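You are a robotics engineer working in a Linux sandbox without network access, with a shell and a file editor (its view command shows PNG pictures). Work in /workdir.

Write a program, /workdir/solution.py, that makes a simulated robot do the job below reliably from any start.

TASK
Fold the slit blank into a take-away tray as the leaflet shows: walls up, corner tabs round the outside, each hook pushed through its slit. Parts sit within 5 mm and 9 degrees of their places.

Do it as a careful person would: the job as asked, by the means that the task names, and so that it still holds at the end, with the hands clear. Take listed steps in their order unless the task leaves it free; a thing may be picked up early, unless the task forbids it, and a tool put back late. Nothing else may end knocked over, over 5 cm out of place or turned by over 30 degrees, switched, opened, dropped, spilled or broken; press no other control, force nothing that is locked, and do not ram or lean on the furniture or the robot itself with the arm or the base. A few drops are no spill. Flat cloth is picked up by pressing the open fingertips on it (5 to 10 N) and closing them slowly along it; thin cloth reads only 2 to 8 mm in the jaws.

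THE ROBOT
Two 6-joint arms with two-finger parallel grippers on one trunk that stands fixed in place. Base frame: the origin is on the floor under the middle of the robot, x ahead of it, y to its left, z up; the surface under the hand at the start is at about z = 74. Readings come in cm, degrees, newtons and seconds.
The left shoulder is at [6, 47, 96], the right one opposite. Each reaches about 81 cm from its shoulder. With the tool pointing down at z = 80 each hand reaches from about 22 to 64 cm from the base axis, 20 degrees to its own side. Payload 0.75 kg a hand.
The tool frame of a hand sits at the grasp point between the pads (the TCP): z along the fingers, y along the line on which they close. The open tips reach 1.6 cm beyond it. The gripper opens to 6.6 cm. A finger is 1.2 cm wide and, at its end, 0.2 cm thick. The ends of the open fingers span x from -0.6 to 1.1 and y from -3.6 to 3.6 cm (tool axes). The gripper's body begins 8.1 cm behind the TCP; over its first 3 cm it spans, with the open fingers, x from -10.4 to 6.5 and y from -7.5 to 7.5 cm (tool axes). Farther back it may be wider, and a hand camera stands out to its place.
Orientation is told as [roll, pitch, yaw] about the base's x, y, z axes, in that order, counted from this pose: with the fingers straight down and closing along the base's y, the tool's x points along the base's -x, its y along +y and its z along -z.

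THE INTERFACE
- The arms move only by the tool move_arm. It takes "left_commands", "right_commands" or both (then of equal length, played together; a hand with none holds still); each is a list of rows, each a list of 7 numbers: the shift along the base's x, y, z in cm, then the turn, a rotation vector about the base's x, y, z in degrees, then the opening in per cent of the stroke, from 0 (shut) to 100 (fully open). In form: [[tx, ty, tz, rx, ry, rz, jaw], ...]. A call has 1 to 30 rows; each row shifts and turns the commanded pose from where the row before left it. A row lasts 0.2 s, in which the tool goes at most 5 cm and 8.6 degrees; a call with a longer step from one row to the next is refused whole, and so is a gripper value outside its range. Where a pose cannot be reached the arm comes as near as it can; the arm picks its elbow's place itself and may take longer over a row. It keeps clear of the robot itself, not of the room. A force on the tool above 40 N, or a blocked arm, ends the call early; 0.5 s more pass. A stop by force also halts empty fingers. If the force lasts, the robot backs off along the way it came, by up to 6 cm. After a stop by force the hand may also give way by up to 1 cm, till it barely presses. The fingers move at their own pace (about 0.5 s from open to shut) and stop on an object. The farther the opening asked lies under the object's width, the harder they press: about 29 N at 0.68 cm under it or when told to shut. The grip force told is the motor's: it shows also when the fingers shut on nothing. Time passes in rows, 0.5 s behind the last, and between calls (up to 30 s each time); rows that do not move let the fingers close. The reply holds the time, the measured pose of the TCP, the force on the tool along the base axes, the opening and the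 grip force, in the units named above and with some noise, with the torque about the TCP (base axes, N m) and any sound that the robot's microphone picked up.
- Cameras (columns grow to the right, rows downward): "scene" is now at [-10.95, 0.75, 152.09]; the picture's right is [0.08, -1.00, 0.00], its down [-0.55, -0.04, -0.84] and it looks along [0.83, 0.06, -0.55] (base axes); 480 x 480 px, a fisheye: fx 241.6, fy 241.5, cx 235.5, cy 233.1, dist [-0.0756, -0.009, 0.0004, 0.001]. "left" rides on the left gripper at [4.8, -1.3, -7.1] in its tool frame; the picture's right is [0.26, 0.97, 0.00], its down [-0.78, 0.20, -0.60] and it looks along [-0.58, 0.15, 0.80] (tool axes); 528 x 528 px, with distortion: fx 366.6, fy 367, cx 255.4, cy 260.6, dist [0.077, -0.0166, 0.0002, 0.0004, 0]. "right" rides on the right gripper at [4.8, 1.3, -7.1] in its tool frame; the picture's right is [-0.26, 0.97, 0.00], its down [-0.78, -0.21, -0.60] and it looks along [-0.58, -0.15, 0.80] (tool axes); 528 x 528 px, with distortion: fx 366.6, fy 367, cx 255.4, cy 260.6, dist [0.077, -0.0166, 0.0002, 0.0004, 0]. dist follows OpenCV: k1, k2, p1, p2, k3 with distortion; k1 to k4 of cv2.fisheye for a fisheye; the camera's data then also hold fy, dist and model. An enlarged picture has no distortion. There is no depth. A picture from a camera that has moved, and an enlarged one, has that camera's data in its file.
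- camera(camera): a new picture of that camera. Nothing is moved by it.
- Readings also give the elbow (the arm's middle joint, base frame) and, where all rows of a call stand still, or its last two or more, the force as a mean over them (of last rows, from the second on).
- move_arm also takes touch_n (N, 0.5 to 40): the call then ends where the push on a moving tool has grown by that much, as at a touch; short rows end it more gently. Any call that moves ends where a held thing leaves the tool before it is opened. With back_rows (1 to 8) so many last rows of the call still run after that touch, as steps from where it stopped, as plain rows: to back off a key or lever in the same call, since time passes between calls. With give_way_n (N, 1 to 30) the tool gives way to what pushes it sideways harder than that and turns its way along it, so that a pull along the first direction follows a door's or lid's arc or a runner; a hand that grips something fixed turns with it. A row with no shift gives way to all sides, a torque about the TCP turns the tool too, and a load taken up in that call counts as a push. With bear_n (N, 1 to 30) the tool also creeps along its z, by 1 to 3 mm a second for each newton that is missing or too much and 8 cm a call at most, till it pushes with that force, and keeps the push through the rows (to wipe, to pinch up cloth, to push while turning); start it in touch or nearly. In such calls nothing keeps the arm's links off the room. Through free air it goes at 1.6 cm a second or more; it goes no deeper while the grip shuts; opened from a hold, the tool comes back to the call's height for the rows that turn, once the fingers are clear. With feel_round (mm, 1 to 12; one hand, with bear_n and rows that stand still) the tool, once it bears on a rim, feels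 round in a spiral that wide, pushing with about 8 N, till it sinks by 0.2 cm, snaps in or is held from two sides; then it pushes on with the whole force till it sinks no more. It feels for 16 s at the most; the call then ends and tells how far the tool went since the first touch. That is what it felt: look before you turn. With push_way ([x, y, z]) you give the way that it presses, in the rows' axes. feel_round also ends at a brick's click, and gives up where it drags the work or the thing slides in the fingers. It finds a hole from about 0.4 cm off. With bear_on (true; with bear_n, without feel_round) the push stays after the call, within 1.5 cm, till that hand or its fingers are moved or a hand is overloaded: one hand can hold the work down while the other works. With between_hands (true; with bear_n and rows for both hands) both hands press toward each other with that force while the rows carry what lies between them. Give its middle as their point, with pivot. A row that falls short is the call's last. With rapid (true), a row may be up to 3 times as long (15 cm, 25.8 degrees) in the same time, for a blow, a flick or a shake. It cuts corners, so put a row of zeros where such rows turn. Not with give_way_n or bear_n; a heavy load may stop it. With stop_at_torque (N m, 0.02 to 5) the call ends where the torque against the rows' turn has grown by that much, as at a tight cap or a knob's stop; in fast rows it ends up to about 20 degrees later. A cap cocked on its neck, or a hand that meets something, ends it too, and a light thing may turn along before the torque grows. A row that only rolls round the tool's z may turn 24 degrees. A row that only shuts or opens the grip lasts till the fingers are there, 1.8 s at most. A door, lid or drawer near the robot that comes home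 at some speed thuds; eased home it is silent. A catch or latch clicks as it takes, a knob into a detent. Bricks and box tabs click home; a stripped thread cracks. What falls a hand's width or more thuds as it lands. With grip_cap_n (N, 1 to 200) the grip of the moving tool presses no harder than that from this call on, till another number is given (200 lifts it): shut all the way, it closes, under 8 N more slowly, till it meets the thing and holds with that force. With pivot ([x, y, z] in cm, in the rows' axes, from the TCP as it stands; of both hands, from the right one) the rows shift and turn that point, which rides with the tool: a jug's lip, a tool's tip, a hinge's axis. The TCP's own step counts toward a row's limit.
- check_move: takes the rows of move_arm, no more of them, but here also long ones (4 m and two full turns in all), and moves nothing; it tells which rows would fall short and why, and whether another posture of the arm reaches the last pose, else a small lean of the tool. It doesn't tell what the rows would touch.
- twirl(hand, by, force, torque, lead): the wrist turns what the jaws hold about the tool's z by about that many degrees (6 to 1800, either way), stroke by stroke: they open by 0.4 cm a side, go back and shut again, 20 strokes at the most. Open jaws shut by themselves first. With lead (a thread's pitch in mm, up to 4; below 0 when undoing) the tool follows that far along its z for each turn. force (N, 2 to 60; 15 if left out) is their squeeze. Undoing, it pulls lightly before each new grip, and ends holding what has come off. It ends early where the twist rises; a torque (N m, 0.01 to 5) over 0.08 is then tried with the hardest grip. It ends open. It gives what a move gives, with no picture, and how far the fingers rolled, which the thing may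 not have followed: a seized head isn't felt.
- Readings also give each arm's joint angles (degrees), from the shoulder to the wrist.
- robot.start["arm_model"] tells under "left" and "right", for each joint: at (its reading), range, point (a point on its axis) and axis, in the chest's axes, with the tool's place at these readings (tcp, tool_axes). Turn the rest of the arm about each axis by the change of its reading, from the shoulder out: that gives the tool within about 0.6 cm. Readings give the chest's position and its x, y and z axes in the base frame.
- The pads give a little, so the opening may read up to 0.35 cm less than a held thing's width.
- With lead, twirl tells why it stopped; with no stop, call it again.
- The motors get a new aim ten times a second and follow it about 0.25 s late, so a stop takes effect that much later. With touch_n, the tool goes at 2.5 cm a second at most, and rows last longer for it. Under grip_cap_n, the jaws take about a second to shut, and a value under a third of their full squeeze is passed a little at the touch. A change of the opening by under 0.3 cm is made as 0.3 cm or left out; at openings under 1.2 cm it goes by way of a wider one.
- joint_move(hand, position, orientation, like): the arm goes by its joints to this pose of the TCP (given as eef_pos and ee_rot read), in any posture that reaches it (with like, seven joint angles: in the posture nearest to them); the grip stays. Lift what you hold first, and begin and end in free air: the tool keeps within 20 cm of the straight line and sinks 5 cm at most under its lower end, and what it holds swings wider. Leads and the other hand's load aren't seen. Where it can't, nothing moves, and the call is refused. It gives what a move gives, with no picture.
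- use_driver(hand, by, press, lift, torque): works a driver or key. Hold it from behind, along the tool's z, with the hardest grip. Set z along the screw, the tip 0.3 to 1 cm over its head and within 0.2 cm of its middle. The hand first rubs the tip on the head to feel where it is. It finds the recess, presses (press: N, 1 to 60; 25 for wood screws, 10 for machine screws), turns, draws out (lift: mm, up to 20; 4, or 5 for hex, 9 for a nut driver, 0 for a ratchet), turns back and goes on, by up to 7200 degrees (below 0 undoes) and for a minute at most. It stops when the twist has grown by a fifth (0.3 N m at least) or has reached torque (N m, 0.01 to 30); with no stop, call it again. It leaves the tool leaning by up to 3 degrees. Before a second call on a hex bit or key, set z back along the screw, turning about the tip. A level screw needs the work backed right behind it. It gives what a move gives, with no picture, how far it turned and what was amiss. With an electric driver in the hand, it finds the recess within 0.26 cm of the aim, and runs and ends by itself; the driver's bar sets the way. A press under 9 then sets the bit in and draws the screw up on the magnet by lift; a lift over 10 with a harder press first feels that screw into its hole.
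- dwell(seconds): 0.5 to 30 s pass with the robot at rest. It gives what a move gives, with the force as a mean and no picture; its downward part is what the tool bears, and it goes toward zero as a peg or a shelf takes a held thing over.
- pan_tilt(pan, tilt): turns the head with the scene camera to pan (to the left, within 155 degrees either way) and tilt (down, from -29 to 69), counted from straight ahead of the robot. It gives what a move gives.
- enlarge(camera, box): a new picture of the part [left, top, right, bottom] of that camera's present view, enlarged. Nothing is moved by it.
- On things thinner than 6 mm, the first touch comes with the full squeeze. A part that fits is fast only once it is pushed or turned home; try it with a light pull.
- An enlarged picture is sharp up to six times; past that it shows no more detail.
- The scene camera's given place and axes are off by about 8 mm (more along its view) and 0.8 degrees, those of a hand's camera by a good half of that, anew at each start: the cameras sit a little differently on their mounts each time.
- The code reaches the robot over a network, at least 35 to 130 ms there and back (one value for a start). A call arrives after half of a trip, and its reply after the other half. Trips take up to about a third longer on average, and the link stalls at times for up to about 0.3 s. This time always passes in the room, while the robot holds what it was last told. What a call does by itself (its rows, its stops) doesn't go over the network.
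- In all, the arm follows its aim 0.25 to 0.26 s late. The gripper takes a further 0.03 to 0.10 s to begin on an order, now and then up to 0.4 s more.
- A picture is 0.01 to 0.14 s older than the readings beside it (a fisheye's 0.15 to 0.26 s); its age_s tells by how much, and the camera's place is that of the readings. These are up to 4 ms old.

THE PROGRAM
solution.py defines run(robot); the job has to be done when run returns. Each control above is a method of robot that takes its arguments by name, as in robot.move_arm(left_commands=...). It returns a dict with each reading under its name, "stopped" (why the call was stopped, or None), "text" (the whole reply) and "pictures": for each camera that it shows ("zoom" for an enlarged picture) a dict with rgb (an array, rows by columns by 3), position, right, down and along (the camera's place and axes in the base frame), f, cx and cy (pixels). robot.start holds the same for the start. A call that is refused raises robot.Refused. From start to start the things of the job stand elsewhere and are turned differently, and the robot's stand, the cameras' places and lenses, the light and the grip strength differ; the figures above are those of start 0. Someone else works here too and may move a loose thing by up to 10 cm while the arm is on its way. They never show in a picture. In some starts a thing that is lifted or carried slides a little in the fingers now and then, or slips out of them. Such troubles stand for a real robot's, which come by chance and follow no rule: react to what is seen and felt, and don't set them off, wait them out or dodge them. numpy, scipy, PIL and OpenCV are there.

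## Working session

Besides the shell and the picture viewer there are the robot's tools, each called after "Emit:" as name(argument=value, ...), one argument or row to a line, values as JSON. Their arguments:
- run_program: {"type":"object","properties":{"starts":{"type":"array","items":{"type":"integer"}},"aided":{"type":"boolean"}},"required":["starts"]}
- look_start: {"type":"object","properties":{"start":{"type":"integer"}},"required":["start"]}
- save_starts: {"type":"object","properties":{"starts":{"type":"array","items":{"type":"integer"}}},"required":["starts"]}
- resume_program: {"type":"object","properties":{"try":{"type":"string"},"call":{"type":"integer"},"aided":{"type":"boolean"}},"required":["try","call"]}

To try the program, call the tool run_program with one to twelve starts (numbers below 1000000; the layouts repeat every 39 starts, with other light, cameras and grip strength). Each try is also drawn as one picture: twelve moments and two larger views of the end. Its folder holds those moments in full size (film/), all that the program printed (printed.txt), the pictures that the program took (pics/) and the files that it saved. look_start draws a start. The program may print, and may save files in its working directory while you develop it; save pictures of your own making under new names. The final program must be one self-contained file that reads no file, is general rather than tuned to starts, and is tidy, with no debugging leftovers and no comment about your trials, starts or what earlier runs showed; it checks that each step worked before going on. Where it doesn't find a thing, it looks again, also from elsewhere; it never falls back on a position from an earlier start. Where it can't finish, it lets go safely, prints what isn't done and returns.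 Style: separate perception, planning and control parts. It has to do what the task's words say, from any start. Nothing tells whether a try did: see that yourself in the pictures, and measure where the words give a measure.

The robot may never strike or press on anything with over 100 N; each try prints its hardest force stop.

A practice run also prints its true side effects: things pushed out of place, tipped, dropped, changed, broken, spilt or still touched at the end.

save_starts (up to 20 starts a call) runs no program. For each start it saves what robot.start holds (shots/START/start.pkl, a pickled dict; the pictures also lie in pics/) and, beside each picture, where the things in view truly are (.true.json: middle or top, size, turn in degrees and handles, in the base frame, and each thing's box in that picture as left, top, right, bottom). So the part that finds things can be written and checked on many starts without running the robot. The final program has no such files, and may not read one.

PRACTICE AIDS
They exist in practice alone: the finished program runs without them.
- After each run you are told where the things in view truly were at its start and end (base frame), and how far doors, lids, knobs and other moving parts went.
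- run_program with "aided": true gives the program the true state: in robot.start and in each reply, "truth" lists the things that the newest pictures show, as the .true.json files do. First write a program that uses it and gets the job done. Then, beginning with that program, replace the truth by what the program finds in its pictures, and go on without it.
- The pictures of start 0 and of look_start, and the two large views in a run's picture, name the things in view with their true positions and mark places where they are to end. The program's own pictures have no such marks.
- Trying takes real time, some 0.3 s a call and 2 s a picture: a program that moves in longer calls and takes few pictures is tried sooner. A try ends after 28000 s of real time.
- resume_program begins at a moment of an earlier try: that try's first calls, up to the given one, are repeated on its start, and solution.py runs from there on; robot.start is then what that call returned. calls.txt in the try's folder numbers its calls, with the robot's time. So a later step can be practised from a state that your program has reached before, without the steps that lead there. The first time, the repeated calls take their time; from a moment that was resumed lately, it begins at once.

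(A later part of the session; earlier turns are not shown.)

```bash
cd /workdir; cat src/f_plan.py
```

```text
# ---------------------------------------------------------------- planning: what one hand does
# Poses are given in the blank's frame. A stance is a pose together with an opening of the jaws.

CREASED = 22.0          # a wall that stands this steep can be taken by its faces
LOOK_HEIGHT = 6.5


def tool_at(spot, heading, lean=0.0, point=TIP):
    """The pose with a point of the tool on a spot, its camera toward the heading and its body leaning toward +x."""
    R = turn((0, 1, 0), lean) @ turn(UP, heading + 180) @ TOOL_DOWN
    return pose(R, np.asarray(spot, float) - R @ point)


def at_height(T, height):
    return raised(T, height - apply(T, TIP)[2])


def crease_frame(wall, along):
    """On the table under a wall's crease: x points outward, y along the crease."""
    panel = PANELS[wall]
    return pose(np.column_stack([panel.outward, -panel.axis, UP]), panel.crease * vec(1, 1, 0) - panel.axis * along)


def swing(wall, degrees):
    """The turn about a wall's crease, in the sense in which the wall goes up."""
    return about(PANELS[wall].crease, PANELS[wall].axis, degrees)


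def springs_back_to(degrees):
    return 0.57 * degrees - 2


class Role:
    """One hand's part in a step."""
    drawback = 0.0
    bears_on_table = True

    def stances(self, angles):
        """The stances that span the motion; the first is the one in which the hand meets the blank."""
        raise NotImplementedError


class Press(Role):
    """Shut fingertips on the base, to slide the blank."""

    def __init__(self, spot, heading, lean):
        outward = pose(turn(UP, 0 if spot[0] > 0 else 180), (*spot, CARD))
        self.pose = outward @ tool_at((0, 0, 0), heading, lean)
        self.drawback = lean / 100 + abs(spot[1]) / 50 + 0.3 * (heading == 180)

    def stances(self, angles):
        return [(self.pose, 0), (at_height(self.pose, LOOK_HEIGHT), STROKE)]


class Pin(Role):
    """Shut fingertips that keep a wall flat on the table, close to its crease."""

    def __init__(self, wall, along, heading, lean):
        self.wall = wall
        self.pose = crease_frame(wall, along) @ tool_at((1.3 if heading == 180 else 1.1, 0, CARD), heading, lean)
        self.drawback = (15 - lean) / 40 + 0.3 * (heading == 180) + abs(along) / (12 if wall in ENDS else 80)

    def stances(self, angles):
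        return [(self.pose, 0), (at_height(self.pose, LOOK_HEIGHT), STROKE)]


class Pinch(Role):
    """A light grip across the strip between a slit and the rim of a flat end wall."""
    WIDTH = END_HALF_WIDTH - SLIT[3]

    def __init__(self, wall, side):
        self.wall = wall
        frame = crease_frame(wall, side * (END_HALF_WIDTH - self.WIDTH / 2))
        self.holding = frame @ tool_at(((SLIT[0] + SLIT[1]) / 2 - END_CREASE, 0, 0), 0)

    def stances(self, angles):
        return [(self.holding, self.WIDTH + 1), (at_height(self.holding, LOOK_HEIGHT), STROKE)]


class Clamp(Role):
    """The jaws shut round a creased wall and so stand it upright."""
    DEPTH, ALIGNED = 2.6, 84.0

    def __init__(self, wall, along, heading, lean=0.0):
        self.wall, self.frame, self.heading, self.lean = wall, crease_frame(wall, along), heading, lean
        self.holding = self.closing(90)[-1][0]
        self.drawback = abs(lean) / 8

    def closing(self, first):
        """Stances in which the outer pad carries the wall's rim and the inner tip touches its face."""
        last, stances = self.ALIGNED - self.lean, []
        first = min(first, last)
        up, out = vec(sin(self.lean), 0, cos(self.lean)), vec(cos(self.lean), 0, -sin(self.lean))
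        for angle in ramp(first, last, 4.5):
            depth = min(self.DEPTH, WALL * sin(first + self.lean) - 0.14 + (angle - first) / 180)
            rim = vec(WALL * cos(angle) + CARD / 2 * sin(angle), 0, WALL * sin(angle) + CARD / 2 * (1 - cos(angle)))
            gap = (depth * cos(angle + self.lean) + CARD) / sin(angle + self.lean) - PAD_SLOPE * depth
            spot = rim - depth * up - (PAD_SLOPE * depth + gap / 2) * out
            stances.append((self.frame @ tool_at(spot, self.heading, self.lean), gap))
        return stances

    def stances(self, angles):
        T, gap = self.closing(angles[self.wall])[0]
        return [(T, gap + 1.6), (at_height(T, LOOK_HEIGHT), STROKE), (self.holding, 4.5)]


class Brace(Clamp):
    """A clamp that leans a side wall against the end walls."""
    LEAN = 8.0

    def stances(self, angles):
        return super().stances(angles) + [(swing(self.wall, self.LEAN + self.lean) @ self.holding, 4.5)]


class Lift(Role):
    """A grip that tips the whole blank up about the crease of a pinned wall."""

    def __init__(self, grip, wall, top, follow):
        self.grip, self.wall, self.top, self.follow = grip, wall, top, follow
        self.drawback = grip.drawback + (58 - top) / 16

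    def lifted(self, T, angle):
        """Where a pose gets to with the blank; the hand takes only a share of the turn."""
        tip = apply(T, TIP)
        moved = apply(swing(self.wall, -angle), tip)
        return about(moved, PANELS[self.wall].axis, -angle * self.follow) @ pose(None, moved - tip) @ T

    def stances(self, angles):
        gap = Pinch.WIDTH if isinstance(self.grip, Pinch) else 0
        return self.grip.stances(angles) + [(self.lifted(self.grip.holding, angle), gap)
                                            for angle in (10, 30, self.top)]


class Overfold(Role):
    """One finger of the open hand lays a wall right over, so that it springs back to upright."""
    LEAN, RADIUS, DEPTH = 12.0, 2.9, 1.1

    def __init__(self, wall, along, heading):
        self.wall, self.frame, self.heading = wall, crease_frame(wall, along), heading
        self.finger = TIP + vec(0, np.sign(heading) * STROKE / 2, 0)
        self.viewing = self.frame @ tool_at((-5, 0, LOOK_HEIGHT), heading, self.LEAN / 2)
        self.drawback = abs(along) / 20

    def pushing(self, angle, gap=0.0):
        if angle < 84 - self.LEAN:
            out = WALL * cos(angle) + CARD / 2 * sin(angle) - self.DEPTH * sin(self.LEAN + 5)
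            height = max(0.3, WALL * sin(angle) + CARD / 2 - self.DEPTH * cos(self.LEAN + 5))
        else:
            out = self.RADIUS * cos(angle) + CARD / 2 * sin(angle)
            height = self.RADIUS * sin(angle) + CARD / 2 * (1 - cos(angle))
        return self.frame @ tool_at((out + gap, 0, height), self.heading, self.LEAN, self.finger)

    def stances(self, angles):
        first = self.pushing(angles[self.wall], 1.3)
        return [(T, STROKE) for T in (first, at_height(first, LOOK_HEIGHT), self.pushing(170), self.viewing)]


class CornerRole(Role):
    """Work with an upright tool at the upright crease of a tab or a hook."""
    bears_on_table = False
    PART, HEIGHT, BEST_FACING = None, 0.0, 1

    def __init__(self, corner, facing):
        self.corner, self.facing = corner, facing
        self.flap, self.sense = (self.PART, *corner), -corner[0] * corner[1]
        self.drawback = 0.3 * (facing != self.BEST_FACING)

    def frame(self, angles):
        """On the table under the crease; x points along the panel that carries the flap."""
        panel = PANELS[self.flap]
        parent = fold(angles.values())[panel.parent]
        way = parent[:3, :3] @ panel.outward
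        return pose(turn(UP, arctan(way[1], way[0])), apply(parent, panel.crease) * vec(1, 1, 0))

    def placed(self, angles, angle, contact, spin, offset):
        """The tool, spun toward the fold, at an offset (its own axes) from a contact given in the flap's axes."""
        spot = turn(UP, angle) @ vec(*contact, self.HEIGHT) + turn(UP, spin) @ vec(*offset, 0)
        return self.frame(angles) @ tool_at(spot * vec(1, self.sense, 1), self.sense * spin + 90 - 90 * self.facing)


class Twist(CornerRole):
    """Takes a hook by its faces and turns it in."""
    PART, HEIGHT, BEST_FACING, TOP = "hook", 1.9, -1, 100.0

    def turning(self, angles, angle):
        return self.placed(angles, angle, (0.61 + 1.7 * EDGE_SLOPE[-self.facing], 0), angle, (0, 0))

    def stances(self, angles):
        first = self.turning(angles, angles[self.flap])
        return [(first, 3.5), (at_height(first, LOOK_HEIGHT), STROKE),
                (self.turning(angles, 55), 1.5), (self.turning(angles, self.TOP), 0)]


class Curl(CornerRole):
    """Folds a half-bent hook flat onto its tab, so that it springs back to square."""
    PART, HEIGHT, BEST_FACING, OPENING, CAUGHT = "hook", 1.7, -1, 1.45, 122.0

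    def pushing(self, angles, angle, gap=0.0):
        depth, opening = 2.6 - self.HEIGHT, np.interp(angle, (self.CAUGHT, 180), (self.OPENING, 0))
        offset = TIP_HALF_WIDTH + EDGE_SLOPE[-self.facing] * depth, -opening / 2 - PAD_SLOPE * depth
        return self.placed(angles, angle, (0.72, -CARD / 2 - gap), np.interp(angle, (90, 125, 180), (-25, -12, 0)), offset)

    def stances(self, angles):
        first = self.pushing(angles, angles[self.flap], 0.6)
        return [(first, self.OPENING), (at_height(first, LOOK_HEIGHT), STROKE), (self.pushing(angles, 180), 3)]


class Tuck(CornerRole):
    """Swings a tab round the end wall and squeezes the two together, which drives the hook through its slit."""
    PART, HEIGHT, BEST_FACING, OPENING = "tab", 2.2, 1, 5.0

    def pushing(self, angles, angle, gap=0.0, opening=OPENING):
        depth = 3.6 - self.HEIGHT
        offset = -TIP_HALF_WIDTH - EDGE_SLOPE[self.facing] * depth, opening / 2 + PAD_SLOPE * depth * (angle < 80)
        return self.placed(angles, angle, (2.35, -CARD / 2 - gap), 90 - 0.45 * (90 - angle), offset)

    def stances(self, angles):
        first = self.pushing(angles, angles[self.flap], 0.7)
        return [(first, self.OPENING), (at_height(first, LOOK_HEIGHT), STROKE),
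                (self.pushing(angles, 90), self.OPENING), (self.pushing(angles, 90, opening=0), 4)]


# ---------------------------------------------------------------- planning: the steps and their order

def rim_points(angles):
    frames = fold(angles.values())
    return np.vstack([apply(frames[flap], PANELS[flap].rims[0][::2]) for flap in FLAPS])


class Step:
    """Roles for the hand that holds and for the hand that works, and the room that the blank takes up meanwhile."""

    def __init__(self, name, holders, workers, angles, upright=None, tipped=None):
        self.name, self.holders, self.workers, self.angles = name, holders, workers, angles
        self.held_angles = {**angles, upright: 90.0} if upright else angles
        shapes = [rim_points(angles), rim_points(self.held_angles)]
        for angle in (10, 20, 35, 58) if tipped else ():
            shapes.append(apply(swing(tipped, -angle), rim_points({**self.held_angles, tipped: angle})))
        self.shape = np.vstack(shapes)


def clamps(kind, wall, alongs, angles):
    return [kind(wall, along, heading, lean) for along in alongs for heading in (90, -90)
            for lean in ((0, -3, -6) if wall in SIDES else (0,)) if angles[wall] + lean >= CREASED]


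def creasing_steps(wall, angles):
    kind, k = wall
    name, opposite, tops = "crease the " + NAMES[wall], (kind, -k), (58, 52)
    reach = 5 if wall in ENDS else 8
    pins = [Pin(wall, along * share, heading, lean) for along in (-reach, 0, reach) for heading, lean, share in
            ((90, 15, 1), (-90, 15, 1), (90, 9, 1), (-90, 9, 1), (180, 4, 0.75))]
    if wall in ENDS and angles[opposite] < CREASED:
        lifts = [Lift(Pinch(opposite, side), wall, top, 0.3) for side in (1, -1) for top in (58, 52)]
        return [Step(name, lifts, pins, angles, tipped=wall)]
    grips = clamps(Clamp, opposite, (-5, 0, 5) if wall in ENDS else (-8, -4, 4, 8), angles)
    steps = [Step(name, [Lift(grip, wall, top, 0) for grip in grips for top in tops], pins, angles, opposite, wall)]
    if wall in SIDES:
        grips = [grip for end in ENDS for grip in clamps(Clamp, end, [-5 * k * end[1]], angles)]
        lifts = [Lift(grip, wall, top, follow) for grip in grips for top in tops for follow in (1, 0.75, 0.5)]
        steps.insert(0, Step(name, lifts, pins, angles, tipped=wall))
    return steps


def overfolding_step(wall, angles):
    return Step("stand up the " + NAMES[wall], clamps(Clamp, ("end", -wall[1]), (0, -4, 4), angles),
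                [Overfold(wall, along, heading) for along in (0, -4, 4) for heading in (90, -90)],
                angles, ("end", -wall[1]))


def raising_step(wall, angles):
    return Step("raise the " + NAMES[wall], clamps(Brace, wall, (-4, 4, -9, 9), angles), [], angles, wall)


def corner_step(corner, angles):
    wall, hook = ("side", corner[1]), angles[("hook", *corner)]
    verb, kind = ("bend", Twist) if hook < 38 else ("square", Curl) if hook < 84 else ("push in", Tuck)
    alongs = corner[0] * corner[1] * vec(4, 8, -3)
    return Step("%s the %s" % (verb, NAMES[("hook", *corner)]), clamps(Brace, wall, alongs, angles),
                [kind(corner, facing) for facing in (1, -1)], angles, wall)


def locked(corner, angles):
    """Only its hook can keep a tab this far round."""
    return angles[("tab", *corner)] > 72 and angles["side", corner[1]] > 75


def open_steps(angles):
    """The steps that may come next, in groups; a later group is for when there is no room for the earlier ones."""
    loose = [corner for corner in CORNERS if not locked(corner, angles)]
    flat = [wall for wall in ENDS if angles[wall] < CREASED]
    low = [wall for wall in ENDS if angles[wall] < 85 and (wall[1], 1) in loose and (wall[1], -1) in loose]
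    if low and not flat:
        return [[overfolding_step(wall, angles) for wall in low]]
    groups = [[step for wall in flat or SIDES if angles[wall] < CREASED for step in creasing_steps(wall, angles)]]
    if not flat:
        groups.append([raising_step(wall, angles) for wall in SIDES if CREASED <= angles[wall] < 40])
        groups += [[corner_step(corner, angles) for corner in loose if (angles[("hook", *corner)] > 20) == begun]
                   for begun in (True, False)]
    return [group for group in groups if group]


# ---------------------------------------------------------------- planning: who does what, and where

Plan = namedtuple("Plan", "merit margin step place hand holder worker")


class Planner:
    """Chooses roles and a place for the blank that leave most room. Margins are in cm, beyond a safety gap."""
    REACH, HAND_GAP, LEAST_MARGIN, SLIDING_ERROR = 58.5, 2.0, -0.6, 0.8
    PLACES = grid(np.arange(27, 50.1, 1.0), np.arange(-14, 14.1, 2.0), np.arange(-120, -59, 6.0))

    def __init__(self, kinematics, room):
        self.kinematics, self.room = kinematics, room

    @staticmethod
    def balls(hand, stances):
        return np.vstack([np.c_[apply(T, balls[:, :3]), balls[:, 3]]
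                          for T, opening in stances for balls in [hand_balls(hand, opening)]])

    def margins(self, hand, role, angles, frames):
        """For each pose of the blank: how far a role keeps from the arm's limits and from the things around."""
        stances = role.stances(angles)
        joints, reach = self.kinematics[hand].solve_many(frames[:, None] @ np.array([T for T, _ in stances]))
        spin = joints[:, :1, 5] + wrap(joints[..., 5] - joints[:, :1, 5])
        margins = np.min([self.REACH - reach, (164 - np.abs(spin)) / 5, (joints[..., 4] - 15) / 5,
                          (110 - np.abs(joints[..., 3])) / 5], axis=(0, 2))
        if role.bears_on_table:
            margins = np.minimum(margins, self.room.table_margin(apply(frames, [apply(stances[0][0], TIP)]))[:, 0] - 1)
        balls, near = self.balls(hand, stances), margins > self.LEAST_MARGIN
        clear = self.room.clearance(apply(frames[near], balls[:, :3])) - balls[:, 3]
        margins[near] = np.minimum(margins[near], clear.min(axis=1))
        return margins, balls

    def gap(self, balls):
        """The margin between the two hands, whose arms must not cross."""
        left, right = balls["left"], balls["right"]
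        apart = cdist(left[:, :3], right[:, :3]) - left[:, 3:] - right[:, 3]
        return min(apart.min() - self.HAND_GAP, right[:, 0].mean() - left[:, 0].mean() - 6)

    @staticmethod
    def merit(margin):
        return np.interp(margin, (-3, 0, 0.6, 3), (-9, 0, 0.5, 0.7))

    def cast(self, step, places, costs=0.0, error=0.0, holding=None):
        """The best plan for a step at one of these places, or None."""
        frames = on_table(places)
        room = np.minimum(self.room.clearance(apply(frames, step.shape), light=True).min(axis=1),
                          self.room.table_margin(frames[:, :3, 3]) - 7)
        if holding:
            room = np.full(len(places), np.inf)
        keep = room > self.LEAST_MARGIN
        places, frames, room, costs = places[keep], frames[keep], room[keep], np.broadcast_to(costs, keep.shape)[keep]
        best = None
        for hand in ([holding.hand] if holding else HANDS) if keep.any() else ():
            workers = [(role, *self.margins(other(hand), role, step.held_angles, frames)) for role in step.workers]
            for holder in [holding.holder] if holding else step.holders:
                held, balls = self.margins(hand, holder, step.angles, frames)
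                held = room if holding else np.minimum(held, room)
                for worker, worked, other_balls in workers or [(None, np.inf, None)]:
                    margin = np.minimum(held, worked)
                    if worker and margin.max() > self.LEAST_MARGIN:
                        margin = np.minimum(margin, self.gap({hand: balls, other(hand): other_balls}) + error)
                    merit = self.merit(margin - error) - costs - holder.drawback - (worker.drawback if worker else 0)
                    k = merit.argmax()
                    if margin[k] > self.LEAST_MARGIN + error / 2 and (best is None or merit[k] > best.merit):
                        best = Plan(merit[k], margin[k], step, places[k] if error else None, hand, holder, worker)
        return best

    def choose(self, groups, place, sliding_cost):
        """The plan for the next step; it names a place if the blank has to be slid there first."""
        costs = sliding_cost + np.linalg.norm((self.PLACES - place) * vec(1, 1, 0.3), axis=1) / 60
        found = []
        for steps in groups:
            plans = [plan for step in steps for plan in [self.cast(step, place[None])] if plan]
            if not any(plan.merit > 0.6 - sliding_cost for plan in plans):
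                plans += [plan for step in steps for plan in [self.cast(step, self.PLACES, costs, self.SLIDING_ERROR)] if plan]
            if plans:
                found.append(max(plans, key=lambda plan: plan.merit))
                if found[-1].margin > 0:
                    break
        return max(found, key=lambda plan: plan.margin, default=None)

    def presses(self, angles, start, goal):
        """By hand, where to press so as to slide the blank between two places; one hand if only one reaches."""
        options = {}
        for hand, k in zip(HANDS, (-1, 1)):
            roles = [Press((11.5 * k, y), heading, lean) for y in (0, -7, 7) for heading in (0, 90, -90, 180)
                     for lean in (0, 10, 20)[:3 if angles["end", k] < 45 else 2]]
            rated = [(role, *self.margins(hand, role, angles, on_table([start, goal]))) for role in roles]
            options[hand] = [(self.merit(margin.min()) - role.drawback, role, balls)
                             for role, margin, balls in rated if margin.min() > self.LEAST_MARGIN]
        pairs = [(left[0] + right[0], {"left": left[1], "right": right[1]}) for left in options["left"]
                 for right in options["right"] if self.gap({"left": left[2], "right": right[2]}) > 0]
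        singles = [(merit, {hand: role}) for hand in HANDS for merit, role, _ in options[hand]]
        return max(pairs or singles, key=lambda option: option[0], default=(0, {}))[1]
```

```bash
cd /workdir; cat src/h_skills.py
```

```text
# ---------------------------------------------------------------- control: skills

class Skills:
    """Carries out the roles. Each skill looks before it touches and raises Trouble where it fails."""

    def __init__(self, rig, eyes):
        self.rig, self.eyes, self.belief = rig, eyes, rig.belief

    def angle(self, flap):
        return self.belief.angles()[flap]

    def approach(self, hand, T):
        self.rig.travel(hand, at_height(T, LOOK_HEIGHT))
        self.eyes.look(hand)

    def look_from(self, hand, T, opening=None):
        self.rig.follow(hand, [T], opening)
        self.eyes.look(hand)

    def touched(self, doubt, *flaps):
        """The blank and these flaps may have given a little."""
        self.belief.loosen(Belief.PLACE, doubt * vec(1, 1, 4))
        self.belief.loosen([self.belief.index(flap) for flap in flaps], 3)

    def check_grip(self, hand, flap):
        if not 0.04 < self.rig.arms[hand].opening < 0.45:
            raise Trouble("the %s hand has not got the %s by its faces" % (hand, NAMES[flap]))

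    def let_go(self, hand):
        arm = self.rig.arms[hand]
        if np.any(arm.load):
            self.rig.lead(hand, [arm.joints] * 2, free=False, loose=True)
        if arm.opening < 3.5:
            self.rig.grip(hand, max(3.5, arm.opening + 0.7), grip_cap_n=200)
        self.rig.rise(hand, LOOK_HEIGHT)

    def press(self, hand, T, newtons):
        self.approach(hand, T)
        self.rig.follow(hand, [raised(T, 5), raised(T, 2)], 0, speed=1)
        self.rig.land(hand, T, within=0.3)
        self.rig.bear(hand, 4)
        self.rig.bear(hand, newtons)

    def unpress(self, hand):
        rig, T = self.rig, self.rig.tool(hand)
        rig.follow(hand, [T @ pose(None, -UP)], speed=0.3, free=False)
        rig.follow(hand, [raised(T @ pose(None, -UP), LOOK_HEIGHT - 1)])

    def slide(self, presses, goal):
        """Slides the blank to a place under pressed fingertips."""
        rig, newtons = self.rig, 6
        for hand, role in presses.items():
            self.press(hand, role.pose, newtons)
        start, back = self.belief.place(), inverse(on_table(self.belief.place()))
        count = int(max(8, np.linalg.norm((goal - start) * vec(2, 2, 0.5))))
        moves, aims = back @ on_table(np.linspace(start, goal, count + 1)[1:]), {}
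        for hand in presses:
            arm, tip = rig.arms[hand], rig.tip(hand)
            arm.goal = arm.joints.copy()
            path = rig.route(hand, moves @ rig.tool(hand))
            load = rig.load_for(hand, newtons * (0.4 * unit(apply(moves[-1], tip) - tip) - UP))
            aims[hand] = arm.aims_for(path[:2], load, False) + arm.aims_for(path[2:], load, False)
        rig.send(aims, {hand: [0] * count for hand in presses})
        self.belief.x[Belief.PLACE] = goal
        for hand in presses:
            rig.bear(hand, 3)
        for hand in presses:
            self.unpress(hand)

    def pinch(self, hand, role):
        rig = self.rig
        self.approach(hand, role.holding)
        self.look_from(hand, raised(role.holding, 2.5))
        self.look_from(hand, raised(role.holding, 1.2), role.WIDTH + 0.38)
        rig.land(hand, role.holding, within=0.05)
        rig.grip(hand, 0, grip_cap_n=4)
        rig.rest(1)
        if abs(rig.arms[hand].opening - role.WIDTH) > 0.2:
            raise Trouble("the fingertips missed the strip beside the slit")

    def clamp(self, hand, role):
        rig = self.rig
        self.approach(hand, role.closing(self.angle(role.wall))[0][0])
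        if self.angle(role.wall) + role.lean < CREASED:
            raise Trouble("the %s lies too flat to be taken" % NAMES[role.wall])
        poses, gaps = zip(*role.closing(self.angle(role.wall)))
        jaws = [gap - 0.35 if gap > 0.5 else 0 for gap in gaps]
        rig.follow(hand, [at_height(poses[0], WALL * sin(self.angle(role.wall)) + 1.5)], max(3, gaps[0] + 1.5))
        rig.follow(hand, [raised(poses[0], 0.6)])
        rig.follow(hand, poses[:1])
        rig.grip(hand, jaws[0])
        if len(poses) > 1:
            path = [rig.joints_for(hand, T, rig.arms[hand].joints) for T in poses[1:]]
            rig.lead(hand, path, jaws[1:], free=False, loose=True)
        self.belief.expect(role.wall, np.clip(self.angle(role.wall), 83 - role.lean, 92 - role.lean), 3)
        self.check_grip(hand, role.wall)
        rig.bear(hand, 2, sink=0.2)
        self.touched(0.4)
        self.belief.feel(hand, rig.arms[hand].joints, role.wall)

    def brace(self, hand, role):
        self.clamp(hand, role)
        self.rig.arms[hand].goal, T = self.rig.arms[hand].joints.copy(), self.rig.tool(hand)
        self.rig.follow(hand, [swing(role.wall, angle) @ T for angle in np.linspace(0, role.LEAN + role.lean, 4)[1:]], free=False)
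        self.rig.bear(hand, 4, sink=0.3)
        self.belief.expect(role.wall, 90, 1.5)
        self.touched(0.3)

    def crease(self, plan):
        """One hand pins a wall to the table, and the other tips the rest of the blank up."""
        rig, hand, lift, wall = self.rig, plan.hand, plan.holder, plan.holder.wall
        self.press(other(hand), plan.worker.pose, 16)
        rig.arms[hand].goal, T = rig.arms[hand].joints.copy(), rig.tool(hand)
        rest = springs_back_to(lift.top)
        for flap in [wall] + [("tab", wall[1], k) for k in (1, -1) if wall in ENDS]:
            self.belief.expect(flap, rest - 3, 7)
        rig.follow(hand, [lift.lifted(T, angle) for angle in np.r_[0.2, 0.4, 0.7, ramp(1, lift.top, 1.5)]],
                   free=False, force=0.7 * UP)
        rig.rest(3)
        rig.follow(hand, [lift.lifted(T, angle) for angle in ramp(lift.top, rest, 3)], free=False)
        self.unpress(other(hand))
        rig.follow(hand, [lift.lifted(T, angle) for angle in ramp(rest, 0, 2)], free=False, loose=True)
        self.touched(0.8)
        self.look_from(other(hand), at_height(plan.worker.pose, LOOK_HEIGHT), STROKE)
        if self.angle(wall) < CREASED:
            raise Trouble("the %s took too little of a crease" % NAMES[wall])

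    def overfold(self, hand, role):
        rig = self.rig
        self.approach(hand, role.pushing(self.angle(role.wall), 1.3))
        for top, newtons in ((170, 2.5), (176, 5)):
            first = self.angle(role.wall)
            beside = role.pushing(first, 1.2)
            rig.follow(hand, [at_height(beside, LOOK_HEIGHT), raised(beside, 0.8)])
            rig.follow(hand, [beside])
            self.belief.expect(role.wall, 92, 5)
            for low, high in ((min(first, 89), 90), (90, top)):
                rig.follow(hand, [role.pushing(angle) for angle in ramp(low, high, 5)], free=False,
                           point=role.finger, force=role.frame[:3, :3] @ vec(-sin(high), 0, cos(high)) * newtons)
            rig.rest(2)
            rig.follow(hand, [role.pushing(angle) for angle in ramp(top, 75, 12)]
                       + [at_height(role.pushing(75), LOOK_HEIGHT)], free=False)
            self.touched(0.3)
            self.look_from(hand, role.viewing)
            if self.angle(role.wall) > 90:
                return
        if self.angle(role.wall) < 85:
            raise Trouble("the %s does not stay up" % NAMES[role.wall])

    def inspect_corner(self, hand, role):
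        """Looks down on a corner's tab and hook."""
        self.rig.rise(hand, 5)
        self.touched(0.15, ("tab", *role.corner))
        spot = apply(fold(self.belief.x[Belief.ANGLES])[("hook", *role.corner)], PANELS[("hook", *role.corner)].crease)
        T = self.rig.tool(hand)
        self.look_from(hand, at_height(pose(T[:3, :3], spot - 1.5 * T[:3, 0]), 5), STROKE)

    def twist(self, hand, role):
        rig = self.rig

        def ready():
            return role.turning(self.belief.angles(), self.angle(role.flap))

        self.approach(hand, ready())
        self.look_from(hand, at_height(ready(), 4.5))
        self.look_from(hand, ready(), 3.5)
        rig.settle(hand, ready())
        rig.grip(hand, 0)
        self.check_grip(hand, role.flap)
        angles = self.belief.angles()
        self.belief.expect(role.flap, 52, 10)
        rig.follow(hand, [role.turning(angles, angle) for angle in ramp(angles[role.flap], role.TOP, 6)], free=False)
        rig.rest(2)
        rig.follow(hand, [role.turning(angles, angle) for angle in ramp(role.TOP, 58, 6)], free=False, loose=True)
        rig.grip(hand, 1.5)
        self.inspect_corner(hand, role)

    def curl(self, hand, role):
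        rig = self.rig

        def ready(gap):
            return role.pushing(self.belief.angles(), self.angle(role.flap), gap)

        self.approach(hand, ready(0.6))
        rig.follow(hand, [at_height(ready(0.6), 4.2)], role.OPENING)
        self.look_from(hand, ready(0.6))
        rig.settle(hand, ready(0.25))
        angles = self.belief.angles()
        inward = -role.frame(angles)[:3, 0]
        self.belief.expect(role.flap, 92, 6)
        for low, high in ((min(angles[role.flap], 89), 90), (90, role.CAUGHT)):
            rig.follow(hand, [role.pushing(angles, angle) for angle in np.linspace(low, high, 5)],
                       free=False, force=1.5 * inward, loose=True)
        rig.follow(hand, [role.pushing(angles, angle) for angle in np.linspace(role.CAUGHT, 180, 4)[1:]], 0,
                   free=False, force=inward, loose=True, grip_cap_n=15)
        rig.grip(hand, 3, grip_cap_n=200)
        self.inspect_corner(hand, role)

    def tuck(self, hand, role):
        rig = self.rig

        def ready():
            return role.pushing(self.belief.angles(), self.angle(role.flap), 0.7)

        self.approach(hand, ready())
        rig.grip(hand, role.OPENING)
        self.look_from(hand, ready())
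        angles, clicks = self.belief.angles(), rig.clicks
        for low, high in ((min(angles[role.flap], 64), 65), (65, 82), (82, 90)):
            rig.follow(hand, [role.pushing(angles, angle) for angle in ramp(low, high, 4)], free=False, loose=True)
        gaps = np.linspace(role.OPENING, 0.45, 8)[1:]
        path = [rig.joints_for(hand, role.pushing(angles, 90, opening=gap), rig.arms[hand].joints) for gap in gaps]
        rig.lead(hand, path, gaps * (gaps > 0.5), free=False, loose=True)
        self.belief.expect(role.flap, *((88, 4) if rig.clicks > clicks else (50, 12)))
        rig.grip(hand, 4)
        self.touched(0, ("end", role.corner[0]))
        self.inspect_corner(hand, role)


# ---------------------------------------------------------------- control: the job

class Job:
    """Looks at how far the tray has got, does the next step, and so on; a step that fails is tried again."""
    TRIES, ROUNDS = 5, 90

    def __init__(self, robot):
        self.faults = (Trouble, robot.Refused)
        self.rig = Rig(robot)
        self.eyes, self.belief = Eyes(self.rig), self.rig.belief
        self.skills = Skills(self.rig, self.eyes)
        self.planner = Planner(self.belief.kinematics, self.eyes.room)
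        self.tries, self.slides = Counter(), 0

    def get_ready(self):
        unsure = [hand for hand in HANDS if not self.eyes.calibrate(hand)]
        self.clear_hands()
        for hand in unsure:
            self.eyes.calibrate(hand)

    def clear_hands(self, order=HANDS):
        for action in (self.skills.let_go, self.rig.park):
            for hand in order:
                for _ in range(3):
                    try:
                        action(hand)
                        break
                    except self.faults as fault:
                        print("While clearing the %s hand: %s" % (hand, fault))

    def carry_out(self, plan):
        skills, grip = self.skills, getattr(plan.holder, "grip", plan.holder)
        work = {Overfold: skills.overfold, Twist: skills.twist, Curl: skills.curl, Tuck: skills.tuck}
        before = skills.angle(grip.wall)
        self.tries[plan.step.name] += 1
        try:
            {Pinch: skills.pinch, Clamp: skills.clamp, Brace: skills.brace}[type(grip)](plan.hand, grip)
            if isinstance(plan.worker, Pin):
                skills.crease(plan)
            step = plan
            while step and type(step.worker) in work:
                work[type(step.worker)](other(plan.hand), step.worker)
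                step = self.sequel(step)
        finally:
            self.clear_hands((other(plan.hand), plan.hand))
            held = skills.angle(grip.wall)
            tied = any(locked(corner, self.belief.angles()) for corner in CORNERS if ("side", corner[1]) == grip.wall)
            if held > 70:
                self.belief.expect(grip.wall, *((88, 2) if tied else (before, 2) if before > 70 else (50, 5)))

    def sequel(self, plan):
        """The next step at the same corner, if the last one worked and the holding hand can stay as it is."""
        angles = self.belief.angles()
        if not isinstance(plan.worker, CornerRole) or locked(plan.worker.corner, angles):
            return None
        step = corner_step(plan.worker.corner, angles)
        if step.name == plan.step.name:
            raise Trouble("the %s has not gone far enough" % NAMES[plan.worker.flap])
        plan = self.planner.cast(step, self.belief.place()[None], holding=plan)
        if plan is None or plan.margin < 0 or self.tries[step.name] >= self.TRIES:
            return None
        self.tries[step.name] += 1
        return plan

    def advance(self):
        """Does one step, or slides the blank to where it can be done; False when there is none left to try."""
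        self.eyes.survey()
        angles, place = self.belief.angles(), self.belief.place()
        groups = [[step for step in steps if self.tries[step.name] < self.TRIES] for steps in open_steps(angles)]
        plan = self.planner.choose(groups, place, 0.8 + 1.5 * self.slides)
        if plan is None or self.slides > self.TRIES:
            return False
        if plan.place is None:
            self.slides = 0
            self.carry_out(plan)
            return True
        self.slides += 1
        presses = self.planner.presses(angles, place, plan.place)
        try:
            self.skills.slide(presses, plan.place)
        finally:
            self.clear_hands()
        return True

    def work(self):
        for _ in range(self.ROUNDS):
            try:
                if not self.advance():
                    break
            except self.faults as fault:
                print("Trying again:", fault)

    def report(self):
        angles = self.belief.angles()
        amiss = ["the %s is not upright" % NAMES[wall] for wall in ENDS + SIDES if abs(angles[wall] - 90) > 9]
        amiss += ["the %s is not in its slit" % NAMES[("hook", *corner)] for corner in CORNERS if not locked(corner, angles)]
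        print("Not done: " + "; ".join(amiss) if amiss else "The tray is folded and all four hooks hold.")


def run(robot):
    job = Job(robot)
    job.get_ready()
    job.work()
    job.report()
```

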